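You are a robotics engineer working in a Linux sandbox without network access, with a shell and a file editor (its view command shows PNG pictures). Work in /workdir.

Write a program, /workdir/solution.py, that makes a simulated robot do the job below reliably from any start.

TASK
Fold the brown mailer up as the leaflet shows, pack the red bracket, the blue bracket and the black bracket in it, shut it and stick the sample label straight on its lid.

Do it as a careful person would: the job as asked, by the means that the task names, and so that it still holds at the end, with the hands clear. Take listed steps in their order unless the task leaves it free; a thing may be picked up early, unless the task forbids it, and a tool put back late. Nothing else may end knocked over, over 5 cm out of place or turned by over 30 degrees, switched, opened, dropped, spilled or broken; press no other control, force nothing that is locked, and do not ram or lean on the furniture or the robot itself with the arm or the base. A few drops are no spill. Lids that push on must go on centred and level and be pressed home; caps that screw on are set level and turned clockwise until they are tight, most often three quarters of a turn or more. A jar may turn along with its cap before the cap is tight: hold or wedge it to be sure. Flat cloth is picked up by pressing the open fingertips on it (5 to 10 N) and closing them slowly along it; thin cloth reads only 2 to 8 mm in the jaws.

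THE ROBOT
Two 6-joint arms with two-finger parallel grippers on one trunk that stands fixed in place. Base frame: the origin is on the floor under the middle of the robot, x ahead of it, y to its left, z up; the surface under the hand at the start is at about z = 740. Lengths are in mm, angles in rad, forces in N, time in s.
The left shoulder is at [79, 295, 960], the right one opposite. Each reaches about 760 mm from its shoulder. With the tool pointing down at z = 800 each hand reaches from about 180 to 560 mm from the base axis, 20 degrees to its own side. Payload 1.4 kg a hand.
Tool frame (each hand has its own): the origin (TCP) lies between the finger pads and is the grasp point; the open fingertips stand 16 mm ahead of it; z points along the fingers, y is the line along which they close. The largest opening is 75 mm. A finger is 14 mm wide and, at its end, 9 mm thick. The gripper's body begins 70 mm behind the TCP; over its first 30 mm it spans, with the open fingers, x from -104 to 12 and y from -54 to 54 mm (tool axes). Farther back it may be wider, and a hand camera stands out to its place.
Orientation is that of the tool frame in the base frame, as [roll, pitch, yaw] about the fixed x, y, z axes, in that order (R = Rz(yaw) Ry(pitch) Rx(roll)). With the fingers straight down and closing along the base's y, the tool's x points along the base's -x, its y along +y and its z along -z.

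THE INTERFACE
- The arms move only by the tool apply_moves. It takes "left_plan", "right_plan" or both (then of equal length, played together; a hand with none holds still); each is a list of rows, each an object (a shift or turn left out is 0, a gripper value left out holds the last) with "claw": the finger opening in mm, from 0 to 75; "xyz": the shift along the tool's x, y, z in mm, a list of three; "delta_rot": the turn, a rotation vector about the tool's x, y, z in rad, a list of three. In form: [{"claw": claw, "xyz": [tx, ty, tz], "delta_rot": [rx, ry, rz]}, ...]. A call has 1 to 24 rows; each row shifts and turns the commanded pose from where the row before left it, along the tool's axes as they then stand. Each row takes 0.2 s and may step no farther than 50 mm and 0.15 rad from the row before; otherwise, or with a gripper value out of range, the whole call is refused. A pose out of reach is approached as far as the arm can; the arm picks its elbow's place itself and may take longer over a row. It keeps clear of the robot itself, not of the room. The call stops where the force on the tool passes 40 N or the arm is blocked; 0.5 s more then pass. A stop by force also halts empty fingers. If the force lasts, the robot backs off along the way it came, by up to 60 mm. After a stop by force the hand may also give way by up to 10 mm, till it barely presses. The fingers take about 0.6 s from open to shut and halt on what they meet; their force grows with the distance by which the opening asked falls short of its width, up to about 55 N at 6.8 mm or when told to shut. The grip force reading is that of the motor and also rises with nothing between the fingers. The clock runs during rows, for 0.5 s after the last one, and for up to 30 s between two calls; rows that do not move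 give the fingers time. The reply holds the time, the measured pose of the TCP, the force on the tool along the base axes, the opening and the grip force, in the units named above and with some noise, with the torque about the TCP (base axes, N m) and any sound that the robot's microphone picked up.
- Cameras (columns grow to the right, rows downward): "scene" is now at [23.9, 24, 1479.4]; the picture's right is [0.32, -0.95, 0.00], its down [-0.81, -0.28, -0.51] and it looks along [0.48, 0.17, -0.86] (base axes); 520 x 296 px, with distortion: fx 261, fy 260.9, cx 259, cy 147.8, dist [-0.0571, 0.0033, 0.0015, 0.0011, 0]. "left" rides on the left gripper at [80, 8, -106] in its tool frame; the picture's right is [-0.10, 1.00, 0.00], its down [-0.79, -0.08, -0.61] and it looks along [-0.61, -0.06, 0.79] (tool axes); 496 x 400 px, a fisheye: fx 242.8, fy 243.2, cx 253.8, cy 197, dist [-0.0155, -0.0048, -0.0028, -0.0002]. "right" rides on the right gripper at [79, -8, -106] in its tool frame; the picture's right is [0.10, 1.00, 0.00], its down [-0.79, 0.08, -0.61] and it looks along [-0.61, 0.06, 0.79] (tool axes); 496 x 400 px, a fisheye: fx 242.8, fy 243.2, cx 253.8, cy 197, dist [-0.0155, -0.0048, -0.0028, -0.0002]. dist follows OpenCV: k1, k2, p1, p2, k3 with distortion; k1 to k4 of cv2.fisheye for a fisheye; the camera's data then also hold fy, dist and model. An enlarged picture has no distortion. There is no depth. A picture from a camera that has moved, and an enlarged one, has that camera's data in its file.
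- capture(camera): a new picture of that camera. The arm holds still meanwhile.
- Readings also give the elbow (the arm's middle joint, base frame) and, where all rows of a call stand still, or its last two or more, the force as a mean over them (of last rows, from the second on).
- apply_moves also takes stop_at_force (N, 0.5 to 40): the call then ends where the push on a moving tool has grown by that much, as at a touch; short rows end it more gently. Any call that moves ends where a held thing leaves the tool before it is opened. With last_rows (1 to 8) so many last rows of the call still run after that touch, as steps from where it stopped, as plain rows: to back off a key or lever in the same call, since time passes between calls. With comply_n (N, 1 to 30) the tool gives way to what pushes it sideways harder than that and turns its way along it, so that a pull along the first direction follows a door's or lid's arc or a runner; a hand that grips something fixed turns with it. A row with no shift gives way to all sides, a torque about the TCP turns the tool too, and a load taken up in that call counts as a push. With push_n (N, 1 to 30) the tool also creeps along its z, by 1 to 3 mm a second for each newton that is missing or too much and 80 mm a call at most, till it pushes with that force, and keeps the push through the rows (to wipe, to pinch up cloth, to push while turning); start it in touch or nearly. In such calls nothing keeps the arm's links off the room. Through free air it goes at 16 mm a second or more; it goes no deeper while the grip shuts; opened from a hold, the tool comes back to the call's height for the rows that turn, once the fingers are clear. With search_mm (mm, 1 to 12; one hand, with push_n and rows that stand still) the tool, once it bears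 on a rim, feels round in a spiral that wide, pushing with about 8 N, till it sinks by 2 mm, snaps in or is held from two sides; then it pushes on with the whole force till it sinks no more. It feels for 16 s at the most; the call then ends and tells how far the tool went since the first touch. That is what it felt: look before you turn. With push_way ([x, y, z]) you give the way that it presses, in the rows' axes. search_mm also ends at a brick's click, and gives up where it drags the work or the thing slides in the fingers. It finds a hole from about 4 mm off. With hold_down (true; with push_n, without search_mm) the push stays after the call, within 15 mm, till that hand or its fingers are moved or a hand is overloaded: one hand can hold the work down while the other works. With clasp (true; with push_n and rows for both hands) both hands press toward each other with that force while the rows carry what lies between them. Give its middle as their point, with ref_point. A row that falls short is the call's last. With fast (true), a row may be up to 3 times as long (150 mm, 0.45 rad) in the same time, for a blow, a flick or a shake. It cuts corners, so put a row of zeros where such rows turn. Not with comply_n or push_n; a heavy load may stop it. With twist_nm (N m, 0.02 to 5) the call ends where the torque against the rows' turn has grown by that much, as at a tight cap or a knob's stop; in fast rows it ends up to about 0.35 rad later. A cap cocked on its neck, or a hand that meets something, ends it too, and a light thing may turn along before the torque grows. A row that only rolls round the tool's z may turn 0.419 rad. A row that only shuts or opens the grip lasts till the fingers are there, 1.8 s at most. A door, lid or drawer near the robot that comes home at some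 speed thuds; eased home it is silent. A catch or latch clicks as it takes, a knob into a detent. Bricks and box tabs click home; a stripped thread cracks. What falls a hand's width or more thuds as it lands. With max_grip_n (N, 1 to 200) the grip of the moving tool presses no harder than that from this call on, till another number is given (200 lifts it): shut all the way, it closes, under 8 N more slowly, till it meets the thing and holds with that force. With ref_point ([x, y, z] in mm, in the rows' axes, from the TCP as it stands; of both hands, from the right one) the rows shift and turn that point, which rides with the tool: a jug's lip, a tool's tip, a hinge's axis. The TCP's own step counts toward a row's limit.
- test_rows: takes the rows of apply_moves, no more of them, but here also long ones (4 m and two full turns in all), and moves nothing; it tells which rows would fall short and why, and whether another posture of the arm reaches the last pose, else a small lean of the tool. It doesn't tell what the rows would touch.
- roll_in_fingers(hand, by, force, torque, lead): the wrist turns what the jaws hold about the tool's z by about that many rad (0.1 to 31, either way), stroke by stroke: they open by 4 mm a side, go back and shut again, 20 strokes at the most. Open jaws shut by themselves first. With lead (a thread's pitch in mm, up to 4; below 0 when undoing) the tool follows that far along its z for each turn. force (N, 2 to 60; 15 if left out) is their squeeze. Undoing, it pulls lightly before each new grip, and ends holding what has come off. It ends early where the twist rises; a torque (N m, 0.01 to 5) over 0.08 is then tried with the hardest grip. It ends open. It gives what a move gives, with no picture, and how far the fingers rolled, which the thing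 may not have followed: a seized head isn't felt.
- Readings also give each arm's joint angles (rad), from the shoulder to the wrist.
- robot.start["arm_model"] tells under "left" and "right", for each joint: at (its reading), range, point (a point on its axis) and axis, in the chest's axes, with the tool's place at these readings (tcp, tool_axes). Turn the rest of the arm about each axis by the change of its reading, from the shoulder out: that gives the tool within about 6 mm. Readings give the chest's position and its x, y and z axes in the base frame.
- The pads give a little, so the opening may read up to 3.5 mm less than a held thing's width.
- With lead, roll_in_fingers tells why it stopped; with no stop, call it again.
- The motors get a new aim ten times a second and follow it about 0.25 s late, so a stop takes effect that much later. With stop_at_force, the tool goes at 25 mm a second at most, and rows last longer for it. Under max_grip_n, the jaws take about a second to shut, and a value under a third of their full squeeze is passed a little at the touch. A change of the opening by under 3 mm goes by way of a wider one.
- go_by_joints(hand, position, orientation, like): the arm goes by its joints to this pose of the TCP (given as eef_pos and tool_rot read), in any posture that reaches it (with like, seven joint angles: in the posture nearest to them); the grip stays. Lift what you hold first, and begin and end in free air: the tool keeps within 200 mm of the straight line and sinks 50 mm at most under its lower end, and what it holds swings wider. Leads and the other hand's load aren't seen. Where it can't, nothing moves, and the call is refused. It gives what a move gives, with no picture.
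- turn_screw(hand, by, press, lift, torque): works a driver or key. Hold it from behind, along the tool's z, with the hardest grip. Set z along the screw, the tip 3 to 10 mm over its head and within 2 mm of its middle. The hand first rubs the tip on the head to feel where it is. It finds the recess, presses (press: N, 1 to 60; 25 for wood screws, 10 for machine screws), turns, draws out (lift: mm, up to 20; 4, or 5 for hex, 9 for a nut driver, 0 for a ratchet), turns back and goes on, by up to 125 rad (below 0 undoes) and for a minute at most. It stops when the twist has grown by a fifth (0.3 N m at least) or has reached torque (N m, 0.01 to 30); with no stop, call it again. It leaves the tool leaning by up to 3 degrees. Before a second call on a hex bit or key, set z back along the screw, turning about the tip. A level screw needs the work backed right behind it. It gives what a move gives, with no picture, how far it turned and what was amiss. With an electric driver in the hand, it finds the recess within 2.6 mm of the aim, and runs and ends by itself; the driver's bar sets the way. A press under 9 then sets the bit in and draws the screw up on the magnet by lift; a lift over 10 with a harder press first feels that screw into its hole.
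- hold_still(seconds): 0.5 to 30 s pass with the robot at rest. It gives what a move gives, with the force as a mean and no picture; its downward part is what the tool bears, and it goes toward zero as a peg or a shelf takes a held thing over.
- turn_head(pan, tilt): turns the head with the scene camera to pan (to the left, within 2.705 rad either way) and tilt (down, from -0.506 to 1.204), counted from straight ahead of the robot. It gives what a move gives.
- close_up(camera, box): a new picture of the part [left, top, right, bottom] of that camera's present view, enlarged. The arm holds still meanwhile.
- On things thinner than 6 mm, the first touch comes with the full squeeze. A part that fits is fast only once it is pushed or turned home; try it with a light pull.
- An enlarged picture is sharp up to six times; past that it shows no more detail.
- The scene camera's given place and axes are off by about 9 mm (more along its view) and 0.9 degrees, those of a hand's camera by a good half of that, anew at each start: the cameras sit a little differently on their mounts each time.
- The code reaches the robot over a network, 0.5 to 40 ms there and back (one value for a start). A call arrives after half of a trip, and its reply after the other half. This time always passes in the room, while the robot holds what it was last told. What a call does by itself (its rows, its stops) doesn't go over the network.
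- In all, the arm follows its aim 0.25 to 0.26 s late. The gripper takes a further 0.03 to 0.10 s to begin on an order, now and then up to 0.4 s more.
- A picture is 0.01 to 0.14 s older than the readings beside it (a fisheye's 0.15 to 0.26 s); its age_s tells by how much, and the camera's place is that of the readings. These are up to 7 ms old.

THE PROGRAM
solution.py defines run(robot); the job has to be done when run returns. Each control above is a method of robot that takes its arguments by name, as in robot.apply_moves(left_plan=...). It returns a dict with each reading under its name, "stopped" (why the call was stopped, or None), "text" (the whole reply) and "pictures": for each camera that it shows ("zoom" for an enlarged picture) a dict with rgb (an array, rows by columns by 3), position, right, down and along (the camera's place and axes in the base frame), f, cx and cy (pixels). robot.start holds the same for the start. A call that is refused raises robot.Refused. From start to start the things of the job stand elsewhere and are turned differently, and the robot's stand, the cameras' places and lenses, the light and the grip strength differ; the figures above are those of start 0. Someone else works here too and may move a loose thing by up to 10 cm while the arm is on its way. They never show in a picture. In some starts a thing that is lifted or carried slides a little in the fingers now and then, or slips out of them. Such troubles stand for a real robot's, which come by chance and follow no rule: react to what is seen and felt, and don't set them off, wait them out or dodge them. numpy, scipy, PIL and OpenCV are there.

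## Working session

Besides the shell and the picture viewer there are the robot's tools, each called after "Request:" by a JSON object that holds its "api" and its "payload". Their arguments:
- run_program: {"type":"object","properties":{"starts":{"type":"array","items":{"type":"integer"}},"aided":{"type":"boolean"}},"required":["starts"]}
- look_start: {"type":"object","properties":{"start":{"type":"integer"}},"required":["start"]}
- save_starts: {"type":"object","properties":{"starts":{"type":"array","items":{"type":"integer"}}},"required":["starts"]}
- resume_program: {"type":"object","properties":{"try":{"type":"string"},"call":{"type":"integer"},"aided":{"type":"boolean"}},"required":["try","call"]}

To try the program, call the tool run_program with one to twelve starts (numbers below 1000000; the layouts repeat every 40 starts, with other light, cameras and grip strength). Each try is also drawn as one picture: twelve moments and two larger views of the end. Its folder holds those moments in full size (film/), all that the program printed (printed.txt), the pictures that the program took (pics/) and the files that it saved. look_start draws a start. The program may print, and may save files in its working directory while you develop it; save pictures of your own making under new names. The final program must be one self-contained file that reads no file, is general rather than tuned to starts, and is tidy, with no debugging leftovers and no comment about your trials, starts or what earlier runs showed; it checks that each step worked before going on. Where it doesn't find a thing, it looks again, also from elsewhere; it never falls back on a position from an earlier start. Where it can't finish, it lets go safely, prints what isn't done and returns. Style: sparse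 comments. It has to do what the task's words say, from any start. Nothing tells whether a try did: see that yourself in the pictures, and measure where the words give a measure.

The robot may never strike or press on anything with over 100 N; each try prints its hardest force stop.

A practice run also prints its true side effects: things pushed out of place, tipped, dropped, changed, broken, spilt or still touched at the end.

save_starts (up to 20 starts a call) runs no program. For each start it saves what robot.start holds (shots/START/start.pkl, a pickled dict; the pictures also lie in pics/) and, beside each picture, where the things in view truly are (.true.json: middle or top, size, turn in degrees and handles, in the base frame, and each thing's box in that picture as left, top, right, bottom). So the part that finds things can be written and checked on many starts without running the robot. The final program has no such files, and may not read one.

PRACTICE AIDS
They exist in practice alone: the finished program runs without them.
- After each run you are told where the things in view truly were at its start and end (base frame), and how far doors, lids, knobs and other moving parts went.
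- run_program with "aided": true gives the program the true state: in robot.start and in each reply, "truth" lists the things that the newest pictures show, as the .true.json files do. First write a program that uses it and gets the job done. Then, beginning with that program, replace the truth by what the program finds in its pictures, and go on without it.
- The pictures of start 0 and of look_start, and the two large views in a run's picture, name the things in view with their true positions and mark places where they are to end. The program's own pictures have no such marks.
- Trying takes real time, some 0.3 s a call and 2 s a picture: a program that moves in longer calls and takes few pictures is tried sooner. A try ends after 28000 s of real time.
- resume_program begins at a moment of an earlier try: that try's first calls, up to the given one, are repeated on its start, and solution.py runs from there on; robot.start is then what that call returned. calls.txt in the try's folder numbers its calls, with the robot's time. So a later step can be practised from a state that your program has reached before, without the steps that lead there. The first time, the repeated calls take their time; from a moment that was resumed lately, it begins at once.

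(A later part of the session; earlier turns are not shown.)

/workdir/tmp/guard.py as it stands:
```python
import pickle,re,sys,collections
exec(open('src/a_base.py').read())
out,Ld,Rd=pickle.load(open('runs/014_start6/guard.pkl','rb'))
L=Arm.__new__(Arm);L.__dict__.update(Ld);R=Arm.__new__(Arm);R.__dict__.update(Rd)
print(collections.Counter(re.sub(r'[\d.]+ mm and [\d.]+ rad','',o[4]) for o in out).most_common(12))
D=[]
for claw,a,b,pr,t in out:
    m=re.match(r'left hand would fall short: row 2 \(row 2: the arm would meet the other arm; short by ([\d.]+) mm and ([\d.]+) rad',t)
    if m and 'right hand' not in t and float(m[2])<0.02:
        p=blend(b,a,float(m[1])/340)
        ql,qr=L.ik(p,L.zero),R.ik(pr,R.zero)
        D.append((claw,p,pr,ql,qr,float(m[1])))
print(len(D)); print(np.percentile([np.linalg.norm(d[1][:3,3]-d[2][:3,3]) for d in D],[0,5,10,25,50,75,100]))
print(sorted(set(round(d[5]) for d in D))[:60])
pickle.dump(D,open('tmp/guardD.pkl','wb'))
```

```bash
cd /workdir && cat src/f_plan.py
```

```text
# ---------------------------------------------------------------- the hand's bulk

class Block:
    """A convex piece of the hand, from its rectangular sections (z, x from, x to, y from, y to)."""

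    def __init__(self, *sections):
        corners = vec(*[(x, y, z) for z, x0, x1, y0, y1 in sections for x in (x0, x1) for y in (y0, y1)])
        self.corners = corners
        self.faces = np.unique(ConvexHull(corners).equations.round(5), axis=0).astype(np.float32)
        edges = [(k, k ^ bit) for k in range(len(corners)) for bit in (1, 2)] + list(enumerate(range(4, len(corners))))
        points = np.concatenate([np.linspace(corners[a], corners[b], 2 + int(np.ptp(corners[[a, b]], axis=0).max() / 38))
                                 for a, b in edges])
        self.points = points[np.unique((points / 13).round(), axis=0, return_index=True)[1]]

    def distance(self, points):
        return (self.faces[:, :3] @ points.swapaxes(-1, -2) + self.faces[:, 3:]).max(-2)


FINGER = [Block((16, -6, 8, 0, 9), (0, -22, 8, 0, 10), (-32, -56, 8, 0, 17)),
          Block((-32, -56, 8, 0, 17), (-50, -90, 8, 0, 26), (-66, -90, 8, 0, 28))]
BODY = [Block((-58, -92, 10, -44, 44), (-70, -104, 12, -54, 54), (-126, -102, 11, -56, 56)),
        Block((-96, 0, 100, -28, 28), (-140, 0, 108, -28, 28)),
        Block((-120, -80, -8, -36, 36), (-205, -84, -4, -40, 40))]

# Balls (x, y, z, radius) that stand for the hand, the two wrist links and the forearm.
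BALLS = [vec(*b) for b in (
    [(-6, -3, -77, 19), (-66, 6, -68, 11), (-98, -35, -100, 8), (-100, 35, -98, 6), (-50, -35, -97, 9),
     (-44, 39, -99, 9), (-18, -54, -113, 6), (-12, 35, -97, 8), (-44, 4, -146, 34), (91, 0, -124, 10), (39, 2, -124, 4)],
    [(-2, 0, 2, 38), (66, 0, -9, 39)],
    [(0, -28, 13, 35), (2, 31, 12, 33), (68, 0, 83, 37), (-29, 0, 37, 9)],
    [(-53, 0, 0, 32), (-121, 0, 0, 29)])]
RADII = np.concatenate(BALLS)[:, 3]
LINKS = slice(len(BALLS[0]), None)
NOTHING = np.zeros((0, 3))


def spread(poses, points):
    """Where points of the tool are at each of a stack of poses."""
    return points @ poses[..., :3, :3].swapaxes(-1, -2) + poses[..., None, :3, 3]


def hand_points(claw):
    finger = np.concatenate([b.points for b in FINGER]) + Y * claw / 2
    return np.concatenate([finger, finger * (1, -1, 1)] + [b.points for b in BODY])


def balls(arm, poses):
    q = arm.ik(poses)
    bearing, pitch, fore = -arm.side * q[..., 0], q[..., 1:4].sum(-1), q[..., 1:3].sum(-1) - CROOK
    out = np.stack([np.cos(bearing), np.sin(bearing), 0 * bearing], -1)
    pivot = np.cross(Z, out)
    link = np.sin(pitch)[..., None] * out + np.cos(pitch)[..., None] * Z
    along = np.sin(fore)[..., None] * out + np.cos(fore)[..., None] * Z
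    swing = np.cross(link, pivot)
    x, y, z, p = np.moveaxis(poses[..., :3, :], -1, 0)
    wrist = p + WRIST[0] * x + WRIST[2] * z
    frames = [(p, x, y, z), (wrist, swing, np.cross(z, swing), z),
              (wrist - 74 * link, swing, pivot, link), (wrist - 74 * link, along, pivot, np.cross(along, pivot))]
    return np.concatenate([o[..., None, :] + b[:, :3] @ np.stack(axes, -2) for b, (o, *axes) in zip(BALLS, frames)], -2)


def posture(arm):
    """An arm's balls where it is and where it is told to be."""
    return balls(arm, np.array([arm.pose, arm.truly(arm.ik(arm.command))]))


def apart(a, b):
    """The least gap between each of the arm postures a and all of the postures b."""
    b = b[np.isfinite(b).all((1, 2))]
    b, radii = b.reshape(-1, 3), np.tile(RADII, len(b))
    squares = (a * a).sum(-1)[..., None] + (b * b).sum(-1) - 2 * a @ b.T
    return ((np.sqrt(np.maximum(squares, 0)) - radii).min(-1, initial=999) - RADII).min(-1)


def gaps(poses, claw, cloud):
    """How far the fingers, and the rest of the hand, stay from a cloud at each of the poses."""
    found = np.full((2, len(poses)), 99.0)
    for first in range(0, len(poses) if len(cloud) else 0, 64):
        some = poses[first:first + 64]
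        points = ((cloud - some[:, None, :3, 3]) @ some[:, :3, :3]).astype(np.float32)
        found[1, first:first + 64] = np.min([b.distance(points).min(-1) for b in BODY], 0)
        points[..., 1] = np.abs(points[..., 1]) - claw / 2
        found[0, first:first + 64] = np.min([b.distance(points).min(-1) for b in FINGER], 0)
    return found


# ---------------------------------------------------------------- what stands about

class Bench:
    """The bench's front edge, and blocks (pose of the middle, half sizes) around all that must not be touched."""

    def __init__(self):
        self.front = 0.0
        self.blocks = {}

    def put(self, name, pose, xs, ys, zs):
        limits = vec(xs, ys, zs)
        self.blocks[name] = pose @ frame(p=limits.mean(1)), np.ptp(limits, axis=1) / 2

    def distance(self, points, radii=0.0, but=()):
        """The least gap to the blocks for each of a stack of point sets."""
        least = np.full(len(points), 99.0)
        middles = points[:, ::7].mean(1)
        for name, (pose, half) in self.blocks.items():
            if name not in but:
                near = np.linalg.norm(np.maximum(np.abs(at(inv(pose), middles)) - half, 0), axis=1) < 360
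                beyond = np.abs(at(inv(pose), points[near])) - half
                found = np.linalg.norm(np.maximum(beyond, 0), axis=-1) + np.minimum(beyond.max(-1), 0)
                least[near] = np.minimum(least[near], (found - radii).min(1))
        return least


def reach(arm, poses):
    """How far, in mm, each pose is from the limits of the arm's reach."""
    q = arm.solve(poses)
    free = np.minimum(np.minimum(arm.margin(q), 2.5 - q[..., 2]) * 150, 64 * (q[..., 2] - CROOK) ** 2) - 3
    return np.where(free > 0, free, -99)


def leeway(arm, bench, poses, claw, mate=None, but=()):
    """The least room that each pose leaves to the arm's limits, the trunk, the clutter and the other arm."""
    free = reach(arm, poses)
    k = np.flatnonzero(free > 0)
    if len(k):
        b = balls(arm, poses[k])
        trunk = np.linalg.norm(np.maximum(b[..., ::2] - (156, 840), 0), axis=-1)
        found = [free[k], (np.minimum(trunk, b[..., 0] - 105) - RADII).min(1),
                 bench.distance(spread(poses[k], hand_points(claw)), 4, but),
                 bench.distance(b[:, LINKS], RADII[LINKS] + 4)]
        free[k] = np.min(found + ([] if mate is None else [apart(b, mate) - 22]), 0)
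    return free


def elbow_room(poses, claw, cloud, touched):
    """The least room that each pose leaves to the bench top and the mailer. The fingers may meet `touched`."""
    upper = hand_points(claw)
    free = (poses[:, 2, :3] @ upper[upper[:, 2] < -20].T).min(1) + poses[:, 2, 3] - TABLE
    k = np.flatnonzero(free > -5)
    fingers, body = gaps(poses[k], claw, touched)
    free[k] = np.min([free[k], body, np.where(fingers > 0, 99, 12 + 4 * fingers), *gaps(poses[k], claw, cloud)], 0)
    return free


# ---------------------------------------------------------------- choosing among ways to move

class Ways:
    """Ways for a hand to do one thing: each step has a stack of tool poses, one for each way."""

    def __init__(self, hand, cost=0.0, but=()):
        self.hand, self.cost, self.but, self.steps = hand, cost, but, []

    def add(self, poses, claw, cloud=NOTHING, touched=NOTHING, push=0 * Z):
        self.steps.append((poses, claw, cloud, touched, push))

    def rooms(self, arm, bench, mate, steps):
        free = np.full(len(steps[0][0]), 99.0)
        for poses, claw, *_ in steps:
            k = np.flatnonzero(free > -12)
            free[k] = np.minimum(free[k], leeway(arm, bench, poses[k], claw, mate, self.but))
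        for poses, claw, cloud, touched, _ in steps:
            k = np.flatnonzero(free > -12)
            free[k] = np.minimum(free[k], elbow_room(poses[k], claw, cloud, touched))
        return free

    def choose(self, rig, bench, mate=None):
        """The best way's legs. Notes its number and its room."""
        free = self.rooms(rig[self.hand], bench, mate, self.steps)
        self.way = k = np.argmax(np.minimum(free, 8) + np.minimum(free, 24) / 4 - self.cost)
        self.room = free[k]
        return [(poses[k], claw, push) for poses, claw, _, _, push in self.steps]

    def groups(self):
        return [self.steps]

    def placed(self, rig, bench, shifts, floor):
        """The room of the best way, with the mailer moved by each of the shifts."""
        least = np.full(len(shifts), 99.0)
        for steps in self.groups():
            own = np.min([elbow_room(*step[:4]) for step in steps], 0)
            good = np.flatnonzero(own >= min(own.max() - 4, 5))
            good = np.random.default_rng(0).permutation(good)[:48]
            live = np.flatnonzero(least > floor)
            free = np.full((len(live), len(good)), 99.0)
            for check in (lambda poses, _: reach(rig[self.hand], poses),
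                          lambda poses, claw: leeway(rig[self.hand], bench, poses, claw, but=self.but)):
                for poses, claw, *_ in steps:
                    n, k = np.nonzero(free > floor)
                    free[n, k] = np.minimum(free[n, k], check(shifts[live[n]] @ poses[good[k]], claw))
            least[live] = np.minimum(least[live], free.max(1))
        return least


class Weave(Ways):
    """A motion whose steps may each be taken in an attitude of its own."""

    def groups(self):
        return [[step] for step in self.steps]

    def choose(self, rig, bench, mate=None):
        arm = rig[self.hand]
        frees = [self.rooms(arm, bench, mate, steps) for steps in self.groups()]
        total, before, trail = np.zeros(1), None, []
        for (poses, *_), free in zip(self.steps, frees):
            cost = np.maximum(16 - free, 0) ** 2 / 16 + self.cost
            keep = np.argsort(cost)[:260]
            q = np.nan_to_num(arm.ik(poses[keep]), nan=9)
            turning = np.zeros(len(q)) if before is None else ((before[:, None] - q) ** 2 * (4, 2, 2, 2, 2, 1)).sum(-1)
            sums = total[:, None] + 8 * turning
            total, before = sums.min(0) + cost[keep], q
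            trail.append((keep, sums.argmin(0)))
        k, picks = total.argmin(), []
        for keep, came in trail[::-1]:
            picks.insert(0, keep[k])
            k = came[k]
        self.room = min(free[k] for free, k in zip(frees, picks))
        return [(poses[k], claw, push) for (poses, claw, _, _, push), k in zip(self.steps, picks)]


PLACES = np.array([flat(x, y, rad(yaw)) for x in range(300, 541, 20) for y in range(-120, 341, 25)
                   for yaw in range(-160, -29, 10)])


def footing(bench, box, shifts):
    """The mailer's room among the clutter, and that of its base on the bench."""
    corners = spread(shifts, at(box.pose, list(product((-WALL_X, WALL_X), (-WALL_Y, WALL_Y), [0]))))
    cloud = box.cloud()
    cloud = cloud[np.unique((cloud / 36).round(), axis=0, return_index=True)[1]]
    return np.minimum(corners[..., 0].min(1) - bench.front + 20, bench.distance(spread(shifts, cloud), 6))


def rate_places(rig, bench, places, states, needs, floor=0):
    """The least room that a stretch of work leaves if the mailer lies at each of the places."""
    shifts = places @ inv(states[0].pose)
    free = np.full(len(places), 99.0)
    for rate in ([lambda s, b=b: footing(bench, b, s) for b in states]
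                 + [lambda s, w=w: w.placed(rig, bench, s, floor) for w in needs]):
        k = np.flatnonzero(free > floor)
        if len(k):
            free[k] = np.minimum(free[k], rate(shifts[k]))
    return free


# ---------------------------------------------------------------- through free air

def lifted(arm, pose, height):
    """Joints for a posture that high above a pose, drawn in toward the shoulder as far as need be."""
    inward = unit((arm.points[0] - pose[:3, 3]) * (1, 1, 0))
    q = arm.solve(np.array([shifted(pose, Z * height + inward * s) for s in np.arange(0, 200, 10)]))
    q = q[np.argmax(q[:, 2] > 0.7)] if (q[:, 2] > 0.7).any() else arm.q
    return np.clip(q, arm.limits[:, 0] + 0.08, arm.limits[:, 1] - 0.08)


def route(arm, bench, goal, claw, cloud, mate, but=()):
    """Tool poses along straight joint motions that keep clear of everything, and the room lacking on them."""
    start, end = arm.solve(arm.aim), arm.solve(goal)
    start = start if arm.margin(start) > 0 else arm.q
    if arm.margin(end) < 0:
        raise Failed("a pose is out of the %s arm's reach" % arm.hand)
    rng, rest, best = np.random.default_rng(0), arm.solve(home_pose(arm)), (-np.inf, None)
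    heights = [(0, 0), (40, 40), (100, 40), (40, 100), (100, 100), (160, 160), (220, 220)]
    for attempt in range(70):
        up, down = heights[attempt % 7]
        vias = [lifted(arm, arm.aim, up), lifted(arm, goal, down)] if up else []
        if attempt >= 7:
            middle = (start + end) / 2 if attempt % 2 else rest
            via = middle + rng.normal(size=6) * (0.2, 0.25, 0.25, 0.3, 0.35, 0.5) * (attempt > 20)
            vias.insert(len(vias) // 2, np.clip(via, arm.limits[:, 0] + 0.1, arm.limits[:, 1] - 0.1))
        stations = [start] + vias + [end]
        q = np.concatenate([np.linspace(a, b, 2 + int(np.abs((b - a) * (18, 18, 14, 11, 11, 11)).max()))[1:]
                            for a, b in zip(stations, stations[1:])])
        poses = arm.sweep(q)
        ends = np.minimum(np.arange(len(q)) + 1, np.arange(len(q))[::-1])
        wanted, widest = np.minimum(ends * 6 - 4, 22), max(claw, arm.claw)
        score = (leeway(arm, bench, poses, widest, mate, but) - np.minimum(wanted, 14))[:-1].min(initial=9)
        if score > best[0]:
            links = np.linalg.norm(balls(arm, poses)[:, LINKS, None] - cloud[::4], axis=-1).min(-1, initial=99)
            free = np.min([elbow_room(poses, widest, cloud, NOTHING), elbow_room(poses, claw, cloud, NOTHING),
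                           (links - RADII[LINKS]).min(1), spread(poses, hand_points(widest))[..., 2].min(1) - TABLE], 0)
            best = max(best, (min(score, (free - wanted)[:-1].min(initial=9)), q), key=lambda b: b[0])
        if best[0] >= (0 if attempt < 14 else -5):
            break
    return [arm.truly(q) for q in best[1][:-1]] + [goal], best[0]


def home_pose(arm):
    return frame(attitude(180 + arm.side * 10, arm.side * 10, 20), (270, arm.side * 360, 960))
```

```bash
cd /workdir && cat src/g_ways.py
```

```text
# ---------------------------------------------------------------- attitudes and contacts

def tipped(axis, degrees):
    return turns(np.multiply.outer(rad(degrees), axis))


def attitude(camera, toward=0, tilt=0):
    """Fingers down with the camera standing out to one bearing, then pointed toward another (degrees)."""
    return tipped(Z, toward) @ tipped(-Y, tilt) @ tipped(Z, np.subtract(camera, toward) - 180) @ DOWN


def options(*values):
    """Every combination of the values, as one array for each of them."""
    return vec(*product(*values)).T


def attitudes(cameras, towards, tilts):
    return attitude(*vec(*[(c, a, t) for c in cameras for t in tilts for a in (towards if t else [0])]).T)


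ATTITUDES = attitudes(range(0, 360, 18), range(0, 360, 20), (0, 12, 23, 33, 43))
STEEPNESS = (1 + ATTITUDES[:, 2, 2]) * 4
LEVEL = np.concatenate([attitudes((a, a + 180), [a], (8, 18, 26, 34, 42)) for a in range(0, 360, 15)])


def xyz(x, y, z):
    return np.stack(np.broadcast_arrays(x, y, z), -1).astype(float)


def tip_at(r, point, tip=TIP):
    """Poses with these attitudes that have a point of the tool at a point."""
    return stack(r, point - (r @ tip[..., None])[..., 0])


def tip_corners(r, claw):
    return vec(*[(x, s * (claw / 2 + y), 16) for x in (-6, 8) for y in (0, 9) for s in (-1, 1)]) @ r.swapaxes(-1, -2)


def touching(r, claw, point, push):
    """Poses with the fingertips centred on a point as they come up to it along push."""
    tips = tip_corners(r, claw)
    middle = tips.mean(-2)
    return stack(r, point - middle - push * ((tips - middle[..., None, :]) @ push).max(-1)[..., None])


def standing(r, claw, point, push=0 * Z):
    """As touching, but with the fingertips' lowest corner at the point's height."""
    poses = touching(r, claw, point, push)
    poses[..., 2, 3] = point[..., 2] - tip_corners(r, claw)[..., 2].min(-1)
    return poses


def on_edge(r, point, y):
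    """Poses with the lower end of a fingertip's edge, at the tool's y, on a point."""
    return tip_at(r, point, xyz(np.where(r[..., 2, 0] > 0.05, -6, np.where(r[..., 2, 0] < -0.05, 8, 1)), y, 16))


def gripping(panel, point, slant=0, flip=1):
    """Poses with the tips closed on a point of a panel's frame, slanted in its plane toward its y."""
    r = tipped(Z, slant) @ np.c_[-Y, Z, -X] @ tipped(Z, 90 - 90 * np.asarray(flip))
    return panel @ tip_at(r, point)


def toward(r, direction):
    """+1 where the tool's y has a part along a direction, else -1."""
    return np.sign(r[..., 1] @ direction)


# ---------------------------------------------------------------- ways to raise the front and back walls

WALL = LID_Y - WALL_Y
SPRING = 0.58  # the share of a fold that a crease keeps


def prying(box, hand, roll):
    """One finger stands on the base while the other presses on the front wall's edge and rolls up with it."""
    x, slant, camera = options((-55, -28, 28, 55), (-28, -14, 0, 14, 28), (0, 180))
    ways = Ways(hand, np.abs(slant) / 7 + np.abs(x) / 40)
    upright = tipped(Y, slant) @ attitude(camera)

    def pose(angle, claw):
        return box.pose @ on_edge(tipped(-X, angle) @ upright, xyz(x, 21 - WALL_Y, CARD),
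                                  toward(upright, Y) * (claw / 2 + 9))

    ways.pose = pose
    ways.add(shifted(pose(0, 75), Z * 40), 75)
    for angle, claw in ((0, 75), (roll / 2, 60), (roll, 52)):
        ways.add(pose(angle, claw), claw)
    return ways


def scooping(box, hand, tilt):
    """One finger slips under the raised front wall; the jaws shut and swing it upright."""
    x, slant, camera = options((-55, -28, 28, 55), (-30, -15, 0, 15, 30), (0, 180))
    ways = Ways(hand, np.abs(slant) / 7 + np.abs(x) / 40)
    upright = tipped(Y, slant) @ attitude(camera)
    r, angle = tipped(X, tilt) @ upright, rad(box.angles["front"])
    low = 9 * np.sin(rad(tilt)) + 1
    y = -WALL_Y - WALL * np.cos(angle) + (WALL * np.sin(angle) - low) * np.tan(rad(tilt))
    for out, up in ((25, 50), (18, 8), (12, 0), (0, 0)):
        ways.add(box.pose @ on_edge(r, xyz(x, y - out, low + up), -toward(upright, Y) * 13), 26)
    for angle in (90 - tilt, 90 - tilt / 2, 90):
        point = xyz(x, -WALL_Y, MID) + (WALL - 16) * vec(0, -np.cos(rad(angle)), np.sin(rad(angle)))
        ways.add(box.pose @ tip_at(tipped(X, 90 - angle) @ upright, point), 0)
    return ways


def pinning(box, hand, spots, claw, states):
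    """The open fingertips press the mailer to the bench, with the hand as far to its own side as may be."""
    s = SIDES[hand]
    poses = np.concatenate([standing(LEVEL, claw, vec(s * x, y, CARD)) for x, y in spots])
    tips = np.abs(spread(poses, xyz(1, (-claw / 2 - 5, claw / 2 + 5), 16))).max(1)
    poses = poses[(tips[:, 0] < max(x for x, _ in spots) + 30) & (tips[:, 1] < 46)]
    aside = (s * spread(poses, hand_points(claw))[..., 0]).min(1)
    poses, aside = poses[aside > 5], aside[aside > 5]
    ways = Ways(hand, (s * poses[:, 0, 3] * 0.3 - np.minimum(aside, 90) * 0.5) / 3)
    cloud = np.concatenate([b.raised() for b in states])
    ways.add(box.pose @ backed(poses, 40), claw, cloud)
    ways.add(box.pose @ poses, claw, cloud)
    return ways


def sweeping(box, hand):
    """The closed fingers push the front wall over toward the base."""
    ways, start = Weave(hand, STEEPNESS), box.angles["front"]
    rest, r = box.raised(chain("front")), box.pose[:3, :3] @ ATTITUDES
    for k, angle in enumerate([start] * 3 + [a for a in (70, 90, 110, 125, 137) if a > start + 10] + [147]):
        bent = box.bent({"front": angle})
        push, own = bent.frame("front")[:3, 2], bent.cloud(chain("front"))
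        point = at(bent.frame("front"), (43, SIDES[hand] * 22, -MID))
        poses, near = touching(r, 0, point - push * 12 * (k < 2), push), np.linalg.norm(own - point, axis=1) < 35
        ways.add(backed(poses, 50 * (k == 0)), 0, np.r_[rest, own[~near] + push * 4], own[near],
                 push * np.clip(0.5 * k - 1, 0, 2))
    return ways


def carrying(box, hand, name="front"):
    """A grip on a standing wall from above."""
    y, slant, flip = options((-58, -28, 28, 58), (-40, -22, 0, 22, 40), (1, -1))
    ways = Ways(hand, np.abs(slant) / 10 + np.abs(y) / 20)
    poses, rest = gripping(box.frame(name), xyz(38, y, 0), slant, flip), box.cloud(but=[name])
    ways.add(backed(poses, 45), 26, rest)
    ways.add(poses, 26, rest)
    return ways


def heeled(box, side, angle=15):
    """The blank tilted about its far rear rim, so that the back ear on one side stands off the bench."""
    s = SIDES[side]
    return box.moved(box.pose @ hinge(vec(-s * END_X, 50.8, 0), unit([0.4 * s, 0.92, 0]), -s * rad(angle)))


def heeling(box, side):
    ways = carrying(box, other(side))
    poses = ways.steps[1][0]
    tilted = heeled(box, side)
    poses = tilted.pose @ inv(box.pose) @ poses
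    ways.add(poses, 0)
    ways.add(backed(poses, 55), 30)
    ways.cost = ways.cost + SIDES[side] * (inv(box.pose) @ ways.steps[1][0])[:, 0, 3] / 15
    return ways


BACK_FOLD = ((0, 25, 0, 0), (30, 25, 0, 0), (60, 22, 0, 0), (90, 15, 0, 0), (115, 10, 0, 0), (128, 8, 0, 0),
             (135, 5, -10, 3), (142, 2, -22, 8), (148, 0, -32, 13),
             (140, 2, -25, 0), (120, 3, -20, 0), (100, 3, -14, 0), (86, 2, -10, 0), (86, 0, -10, 0))


def pitched(box, back, pitch):
    return box.bent({"back": back}).moved(box.pose @ hinge(vec(0, -WALL_Y, 0), X, rad(pitch)))


def levering(box, side):
    """The flat back ear is the handle by which the back wall is folded against the bench."""
    s, ear = SIDES[side], side + " back ear"
    slant, = options((18, 25, 32))
    ways = Ways(side, np.abs(slant - 25) / 3)

    def grip(state, angle):
        return gripping(state.bent({ear: angle}).frame(ear), vec(29, 16 * s, 0), slant * s, s)

    ways.add(backed(grip(heeled(box, side), 12), 60), 60)
    ways.add(grip(heeled(box, side), 12), 60)
    for back, pitch, angle, force in BACK_FOLD:
        ways.add(grip(pitched(box, back, pitch), angle), 0, push=-Z * force)
    ways.add(backed(ways.steps[-1][0], 50), 24)
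    return ways


# ---------------------------------------------------------------- ways to close a side

def tucking(box, side, name, last=143):
    """The closed fingers sweep an ear in, low above the base."""
    ways, start = Weave(side, STEEPNESS), box.angles[name]
    rest, r = box.raised([name]), box.pose[:3, :3] @ ATTITUDES
    for k, angle in enumerate([start] * 3 + [a for a in (30, 60, 90, 115, 132) if a > start + 10] + [last]):
        bent = box.bent({name: angle})
        push, own = unit(bent.frame(name)[:3, 2] * (1, 1, 0)), bent.cloud([name])
        point = at(bent.frame(name), (np.interp(angle, (0, 60), (43, 39)), 0, -MID))
        point[2] = TABLE + np.interp(angle, (100, 135), (12, 6))
        poses = standing(r, 0, point - push * 8 * (k < 2), push)
        ways.add(backed(poses, 50 * (k == 0)), 0, np.r_[rest, own[own[:, 2] > point[2] + 30] + push * 4], own,
                 push * min(0.3 * k, 1.2) * (k > 1))
    return ways


def flap(side):
    return chain(side + " outer")


def curling(box, side):
    """The closed fingertips walk the side flap's end up and in, which breaks its upper creases."""
    s = SIDES[side]
    lean, = options((15, 24, 33))
    ways, r = Ways(side, lean / 6), tipped(X, lean) @ attitude(-90)
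    inward, rest = -s * box.pose[:3, 0], box.raised(flap(side))
    for x, z, force, down in ((225, 22, 0, 0), (223, 0, 0, 3), (213, 0, 4, 3), (211, 16, 4.5, 0), (205, 31, 4.5, 0),
                              (194, 44, 4, 0), (178, 52, 3, 0), (160, 54, 1.5, 0), (142, 48, 1.5, 0),
                              (175, 52, 0, 0), (210, 50, 0, 0), (215, 90, 0, 0)):
        ways.add(box.pose @ tip_at(r, vec(s * x, -10, z), vec(8, -9 * toward(r[0], s * X), 16)), 0,
                 rest if x > 170 else NOTHING, push=inward * force - Z * down)
    return ways


def lifting(box, side):
    """A grip on the inner wall lifts the outer one, which breaks its crease."""
    s = SIDES[side]
    slant, = options((20, 30, 40))
    ways, inward = Ways(side, np.abs(slant - 28) / 4), -s * box.pose[:3, 0]

    def grip(outer, slope):
        bent = box.bent({side + " outer": outer, side + " top": slope - outer - 3, side + " inner": 3})
        return gripping(bent.frame(side + " inner"), vec(30, -5 * s, 0), -slant * s, s)

    ways.add(backed(grip(3, 62), 50), 45)
    ways.add(grip(3, 62), 45)
    for outer, slope in ((20, 64), (40, 68), (60, 74), (72, 80)):
        ways.add(grip(outer, slope), 0, push=3 * (Z * np.cos(rad(outer)) + inward * np.sin(rad(outer))))
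    ways.add(grip(40, 66), 0)
    ways.add(backed(grip(40, 66), 45), 40)
    return ways


# The trailing finger's place (x, z), the opening, the leans outward and forward, the pushes inward and down.
ROLL = ((215, 86, 50, 42, 20, 0, 0), (215, 36, 50, 42, 20, 0, 0), (185, 28, 50, 42, 18, 0, 0),
        (150, 28, 50, 42, 15, 0.5, 0), (130, 33, 50, 42, 15, 0.5, 0), (112, 40, 50, 42, 15, 0.5, 0),
        (96, 44, 50, 42, 18, 0.5, 0), (96, 44, 50, 30, 22, 0.5, 0), (96, 44, 52, 18, 28, 0.5, 1),
        (96, 44, 54, 6, 30, 0.5, 2), (96, 32, 50, 3, 30, 0.5, 3), (96, 20, 40, 3, 30, 0.5, 2),
        (96, 12, 28, 3, 30, 0.5, 1), (96, 10, 18, 0, 30, 0, 1))
CLICK = ((99, 30, 28, -3, 30, 0, 0), (99, 30, 12, -6, 30, 0, 0), (97, 14, 12, -6, 30, 0, 8))
LEAVE = ((104, 22, 36, 0, 30, 0, 0), (104, 80, 36, 0, 30, 0, 0))


def rolling(box, side):
    """One finger raises the outer wall while the other rolls the inner wall over it."""
    s = SIDES[side]
    extra, = options((0, 5, 10))
    ways = Ways(side, extra / 3)
    for x, z, claw, lean, forward, force, down in ROLL + CLICK + LEAVE:
        r = tipped(X, forward + extra) @ tipped(Y, s * lean) @ attitude(-90)
        y = -np.tan(rad(30)) * max(z - 44, 0) * (x < 200)
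        ways.add(box.pose @ tip_at(r, vec(s * x, y, z), vec(8, toward(r[0], s * X) * claw / 2, 16)), claw,
                 push=-s * box.pose[:3, 0] * force - Z * down)
    return ways


# ---------------------------------------------------------------- ways to fold and shut the lid

def lid_attitudes(box, side, slant, swing, flip):
    """Fingers pointing inward along the lid's plane and closing across it."""
    s = SIDES[side]
    r = gripping(np.eye(4), 0 * X, -s * (90 - slant), flip)[:, :3, :3]
    return box.frame("lid")[:3, :3] @ r @ tipped(X, swing * flip)


def holding(box, side):
    """A pinch on the lid and its flat wing."""
    slant, flip = options((0, 15, 30, 45, 60), (1, -1))
    ways, rest = Ways(side), box.cloud(but=[side + " wing", "lid"])
    poses = tip_at(lid_attitudes(box, side, slant, 0 * slant, flip),
                   at(box.frame("lid"), (38, -SIDES[side] * (WING_X - 12), 0)))
    ways.add(backed(poses, 70), 40, box.cloud())
    ways.add(poses, 40, rest)
    return ways


def bending(box, side, name):
    """A grip on a wing or on the tuck turns it on its crease."""
    s = SIDES[side]
    if name == "tuck":
        spot, slant, flip = options(range(3), (0, 20, 35, 50, 65, 80, 90), (1, -1))
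        point, slant, angles = vec((30, 52, 0), (24, 62, 0), (34, 30, 0))[spot.astype(int)] * (1, -s, 1), -s * slant, (30, 55, 75, 95, 75, 55)
    else:
        y, slant, flip = options((-10, 0, 8), (0, 15, 30, 45, 60), (1, -1))
        point, slant, angles = xyz(24, y * s, 0), s * slant, (20, 42, 65, 42)
    ways, rest = Ways(side), box.cloud(but=[name])
    poses = [gripping(box.bent({name: a}).frame(name), point, slant, flip) for a in (box.angles[name], *angles)]
    ways.add(backed(poses[0], 50), 30, rest)
    ways.add(poses[0], 30, rest)
    for pose in poses[1:]:
        ways.add(pose, 0, rest)
    ways.add(poses[-1], 30, rest)
    ways.add(backed(poses[-1], 50), 30, rest)
    return ways


def folding(box, side):
    """One finger pushes a wing over while the other passes behind the lid; then they pinch it flat."""
    name = side + " wing"
    slant, swing, flip = options((0, 8, 15, 22, 30, 38, 45, 60), (-8, 0, 8), (1, -1))
    ways, r = Ways(side, np.abs(swing) / 5), lid_attitudes(box, side, slant, swing, flip)
    crease, rest = box.crease(name), box.cloud(but=[name, "lid"])
    y = at(inv(crease), at(box.frame("lid"), (55, 0, 0)))[1]
    lead = xyz(1, toward(r, crease[:3, 2]) * 24.5, 16)
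    ways.add(backed(tip_at(r, at(crease, (40, y, -4)), lead), 45), 40, box.cloud())
    for x, z, along, across in ((40, -4, 0, 0), (33, 18, 0, 0.5), (18, 34, -1, 1), (0, 38, -2, 0.3),
                                (-20, 38, -3, -0.5), (-42, 38, -2.5, -0.5)):
        ways.add(tip_at(r, at(crease, (x, y, z)), lead), 40, rest, push=crease[:3, :3] @ vec(along, 0, across))
    ways.add(shifted(ways.steps[-1][0], -crease[:3, 2] * 13), 0, rest)
    return ways


def tipping(box, hand, grips):
    """The hand that pinches the lid folds it forward against the bench, then lets go."""
    ways, hold = Ways(hand), inv(box.frame("lid")) @ grips
    for angle, force in ((box.angles["lid"], 0), (15, 3), (30, 3), (45, 3), (28, 0)):
        lid = box.bent({"lid": angle}).frame("lid")
        ways.add(lid @ hold, 0, push=-Z * force)
    ways.add(shifted(lid @ hold, lid[:3, 2] * 22), 62)
    ways.add(backed(ways.steps[-1][0], 70), 62)
    return ways


def backing(box, hand):
    """The closed fingers stand on the bench as a stop behind the back wall."""
    s = SIDES[hand]
    r = attitudes(range(0, 360, 15), range(0, 360, 15), (25, 35, 45, 52))
    poses = np.concatenate([standing(r, 0, vec(s * x, WALL_Y + 4, 0), -Y) for x in (15, 35, 55)])
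    aside = (s * spread(poses, hand_points(0))[..., 0]).min(1)
    poses = poses[aside > 0]
    ways = Ways(hand, np.abs(s * spread(poses, TIP[None])[:, 0, 0] - 25) / 8)
    lid = np.concatenate([box.bent({"lid": a}).cloud(["lid", "tuck"]) for a in (box.angles["lid"], 60)])
    ways.add(box.pose @ shifted(poses, (0, 20, 20)), 0, box.cloud())
    ways.add(box.pose @ poses, 0, np.r_[lid, box.cloud(but=["lid", "tuck", "back", "base"])], box.cloud(["back"]))
    return ways


def shutting(box, hand):
    """The lower finger steers the tuck in behind the front wall, then the upper one brings the lid down."""
    tilt, lean, swing, camera, x = options((42, 48), (-24, -12, 0, 12, 24), (-24, -12, 0, 12, 24), (0, 180), (-25, 25))
    ways = Ways(hand, (np.abs(lean) + np.abs(swing)) / 10 + SIDES[hand] * x / 12)
    r = box.pose[:3, :3] @ tipped(Z, swing) @ tipped(Y, lean) @ tipped(X, tilt) @ attitude(camera)
    lower, lid, tuck = -toward(r, box.pose[:3, 1]), box.angles["lid"], box.angles["tuck"]
    for a, b, force in ((lid, tuck - 16, 0), (lid, tuck, 0), (40, 66, 1), (50, 82, 2), (57, 94, 3), (66, 96, 3.3),
                        (73, 96, 3.3)):
        bent = box.bent({"lid": a, "tuck": b})
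        ways.add(tip_at(r, at(bent.frame("tuck"), xyz(36, -x, -MID)), xyz(1, lower * 21, 16)), 42,
                 bent.raised(chain("lid") + ["front"]), push=bent.frame("tuck")[:3, 2] * force)
    for claw in (32, 22, 12):
        ways.add(tip_at(r, at(box.pose, xyz(x, -57, 64)), xyz(1, lower * claw / 2, 16)), claw, push=-4 * Z)
    ways.add(shifted(ways.steps[-1][0], Z * 30), 12)
    poses = tip_at(r, at(box.pose, xyz(x, -30, 62)))
    for up, force in ((30, 0), (0, 0), (0, 8), (0, 0), (60, 0)):
        ways.add(shifted(poses, Z * up), 0, push=-Z * force)
    return ways


# ---------------------------------------------------------------- ways to move the brackets and the label

def moving(hand, name, start, ends, cloud):
    """A grip on a bracket's web takes it from one pose to any of the others."""
    camera, tilt, end = options((90, 270), (-33, -24, -12, 0, 12, 24, 33, 44), range(len(ends)))
    ways = Ways(hand, np.abs(tilt) / 12, but=[name])
    ways.ends = ends[end.astype(int)]
    hold = tip_at(attitude(camera, camera + 180, tilt), Z * 14)
    ways.add(backed(start @ hold, 55), 44, cloud)
    ways.add(start @ hold, 44, cloud)
    ways.add(shifted(start @ hold, Z * 60), 8)
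    ways.add(shifted(ways.ends @ hold, Z * 70), 8, cloud)
    ways.add(ways.ends @ hold, 26, cloud)
    ways.add(backed(ways.ends @ hold, 75), 26, cloud)
    return ways


def slots(box, x):
    return np.array([box.pose @ flat(x, 0, yaw, CARD + 1) for yaw in (0, np.pi)])


def label_place(box):
    return box.pose @ flat(18, 4, 0, 59)


def labelling(box, hand, label):
    """A pinch on the label's overhang takes it off the feeder and lays it on the lid."""
    slope, slant, flip, turn = options((15, 25, 35), (-75, -55, -35, -18, 0, 18, 35, 55, 75), (1, -1), (0, 180))
    ways = Ways(hand, np.abs(slope - 25) / 8 + np.abs(slant) / 25 + turn / 90, but=["label"])
    ways.places = label_place(box) @ stack(tipped(Z, turn), 0 * X)

    def grip(slope, up):
        edge = stack(tipped(Z, -90) @ tipped(-Y, slope), xyz(np.sign(slant) * np.minimum(np.abs(slant) / 3, 18), -26, up))
        return gripping(edge, 0 * X, slant, flip)

    pick, lay = label @ grip(slope, 0), ways.places @ grip(slope + 8, 9)
    ways.add(backed(pick, 45), 30, box.cloud())
    ways.add(pick, 30, box.cloud())
    ways.add(shifted(pick, Z * 15 - label[:3, 1] * 10), 0)
    ways.add(shifted(pick, Z * 70 - label[:3, 1] * 30), 0)
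    ways.add(shifted(lay, Z * 60), 0)
    ways.add(lay, 0, box.cloud(but=["lid"]))
    for back, up in ((0, 6), (14, 6), (40, 10), (60, 40)):
        ways.add(stack(np.eye(3), Z * up - ways.places[:, :3, 1] * back) @ lay, 14)
    return ways


def dabbing(hand, place, spots, cloud=NOTHING):
    """The closed fingertips press on spots of the label."""
    ways = Ways(hand, (1 + LEVEL[:, 2, 2]) * 8)
    for spot in spots:
        poses = place @ standing(LEVEL, 0, vec(*spot, 0))
        ways.add(shifted(poses, Z * 22), 0, cloud)
        ways.add(poses, 0, cloud)
    return ways
```

```bash
cd /workdir && cat exp/off.py exp/dev.py exp/guard.py; wc -l old/lib.py; ls exp old old/src_v1 tmp | head -150
```

```text
import glob,base64,zlib,types,pickle,time
for _p in sorted(glob.glob('/workdir/src/[a-y]_*.py')): exec(open(_p).read())
np.set_printoptions(suppress=True,linewidth=200,precision=2)
LAY=pickle.load(open('/workdir/tmp/lay.pkl','rb')); EDGE=pickle.load(open('/workdir/tmp/edge.pkl','rb'))
def layout(n,brackets=False):
    rig=Rig(types.SimpleNamespace(start=pickle.load(open('/workdir/shots/%d/start.pkl'%n,'rb'))))
    L,E=LAY[n],EDGE[n]; P=lambda t,z=TABLE: flat(*t['centre'][:2],rad(t['yaw']),z)
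    b=Bench(); b.front=E['front']; lab=P(L['sample label'],815)
    b.put('feeder',lab,(-60,60),(-18,102),(-75,2)); b.put('label',lab,(-32,32),(-42,40),(-8,8))
    t=E['tray']; b.put('tray',np.eye(4),t[:2],t[2:],(700,782))
    b.put('wall',np.eye(4),(0,1200),(t[3]+850,1500),(600,1600)); b.put('leaflet',np.eye(4),(b.front+425,1500),(-900,900),(600,1600))
    B={c:P(L[c+' bracket']) for c in ('red','blue','black')}
    if brackets:
        for c,p in B.items(): b.put(c,p,(-12,12),(-33,33),(0,36))
    return rig,b,Box(P(L['brown mailer'])),B,lab
def pz(T): return '(%3.0f %4.0f %4.0f)'%(*T[:2,3],np.degrees(yaw_of(T)))
import pickle, base64, zlib
np.set_printoptions(suppress=True,linewidth=200,precision=2)
def save_state(rig,name,**extra):
    d={'arms':{h:a.__dict__ for h,a in rig.arms.items()},'eyes':{h:a.__dict__ for h,a in rig.eyes.items()},'extra':extra,'calls':getattr(rig,'ncalls',0)}
    pickle.dump(d,open(name+'.state','wb')); print('STATE',name,'call',d['calls'])
def load_state(robot):
    d=pickle.loads(zlib.decompress(base64.b64decode(STATE)))
    g=Rig.__new__(Rig); g.robot=robot; g.last=robot.start; g.arms={}; g.eyes={}; g.ncalls=d['calls']
    for h,v in d['arms'].items(): g.arms[h]=Arm.__new__(Arm); g.arms[h].__dict__.update(v); 'bias' in v or (setattr(g.arms[h],'bias',np.zeros(6)),g.arms[h].forget())
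    for h,v in d['eyes'].items(): g.eyes[h]=Eye.__new__(Eye); g.eyes[h].__dict__.update(v)
    return g,d['extra']
_call=Rig.call
def _counted(self,name,**a):
    self.ncalls=getattr(self,'ncalls',0)+1
    r=_call(self,name,**a)
    odd=[l for l in r['text'].split('\n') if not l.startswith(('clock','left_','right_','chest','head pan','taken','stops so far')) and 'joints allow' not in l and 'times; it has' not in l]
    if odd or r['stopped']: print('  [%d]'%self.ncalls,' | '.join(odd).replace('; the commanded pose is now the measured one','')[:200])
    self.heard=getattr(self,'heard','')+''.join(l for l in odd if l.startswith('heard'))
    if 'truth' in r: self.truth=r['truth']
    return r
Rig.call=_counted
def angles(g):
    out={}
    for t in getattr(g,'truth',[]):
        if 'now' in t: out[''.join(w[0] for w in t['name'].split()[2:])]=t['now']
        if t['name']=='brown mailer': out['box']=(t['centre'],t['yaw'],t['tilt'])
    return out
def show(g,tag='',cam='scene',B=None,pts=None):
    if B is not None and cam=='scene':
        p=at(B,np.array([[x,y,z] for x in(-220,220) for y in(-130,230) for z in (0,60)]) if pts is None else pts)
        g.look('scene',zoom_box(g,p))
    else: g.look(cam)
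    print(tag,'#%d'%g.ncalls,' '.join('%s=%s'%kv for kv in angles(g).items() if kv[0]=='box' or abs(kv[1])>0.5))
def rel(g,h,B,tip=None):
    return at(inv(B)@g[h].pose,TIP if tip is None else tip), B[:3,:3].T@g[h].force
NAMES={'front wall':'front','back wall':'back','lid':'lid','tuck':'tuck','tuck flap':'tuck','lid tuck':'tuck'}
for _s in SIDES: NAMES.update({_s+' outer wall':_s+' outer',_s+' wall top':_s+' top',_s+' inner wall':_s+' inner',_s+' front ear':_s+' front ear',_s+' back ear':_s+' back ear',_s+' lid wing':_s+' wing'})
def truth_box(g,box,cams=('scene',),off=None):
    """box updated from the truth of fresh pictures"""
    ang=dict(box.angles); pose=box.pose; tilt=0
    for c in cams:
        g.look(c); piv={}
        for t in g.truth:
            n=t['name'].replace('brown mailer ','')
            if 'now' in t and n in NAMES: ang[NAMES[n]]=t['now']; piv[NAMES[n]]=t
            elif 'now' in t and 'mailer' in t['name']: print('??',n)
            if t['name']=='brown mailer':
                o=getattr(g,'off',vec(2,1,0.4)) if off is None else off
                pose=flat(t['centre'][0]+o[0],t['centre'][1]+o[1],rad(t['yaw']+o[2])); tilt=t['tilt']; z=t['centre'][2]
    b=Box(pose,ang); b.tilt=tilt
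    return b
def brief(b):
    sh=lambda n:''.join(w[0] for w in n.split()) if ' ' in n else n
    return '(%.0f %.0f %.0f t%d) '%(*b.pose[:2,3],np.degrees(yaw_of(b.pose)),getattr(b,'tilt',0))+' '.join('%s=%.0f'%(sh(k),v) for k,v in b.angles.items() if abs(v)>1.5 and (k in ('lid','tuck') or 'wing' in k or min(b.angles['left top'],b.angles['right top'],b.angles['left inner'],b.angles['right inner'])<70))
def clear(g,l,r):
    return float(apart(balls(g['left'],l[None]),balls(g['right'],r[None]))[0])
315 old/lib.py
exp:
dev.py
e10.py
e11.py
e12.py
e13.py
e14.py
e15.py
e16.py
e17.py
e18.py
e19.py
e2.py
e20.py
e21.py
e22.py
e23.py
e24.py
e25.py
e26.py
e27.py
e28.py
e29.py
e3.py
e30.py
e31.py
e32.py
e33.py
e34.py
e35.py
e36.py
e37.py
e38.py
e39.py
e4.py
e40.py
e41.py
e42.py
e43.py
e44.py
e45.py
e46.py
e47.py
e48.py
e49.py
e5.py
e50.py
e51.py
e52.py
e53.py
e54.py
e55.py
e56.py
e57.py
e58.py
e59.py
e6.py
e60.py
e7.py
e8.py
e9.py
guard.py
lib.py
off.py

old:
dev.py
guard.py
lib.py
off.py
src_v1

old/src_v1:
a_base.py
b_rig.py
c_box.py
d_see.py
e_cal.py
f_plan.py
g_weave.py

tmp:
D.pkl
b4.py
cal.pkl
cal1.py
col.py
ear.py
edge.pkl
edge.py
fing.py
fr.py
fr2.py
geo.py
guard.py
guard2.py
guard3.py
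guard4.py
guard5.py
guardD.pkl
guardx.npy
k.py
lay.pkl
lay.py
lay0.png
lay1.png
m.png
m2.png
p1.py
pin.py
pts.py
reach.py
rect.png
rect.py
t1.py
t2.py
t3.py
t4.py
t5.py
t6.py
t7.py
t8.py
tk.py
tr.py
vis0.py
```

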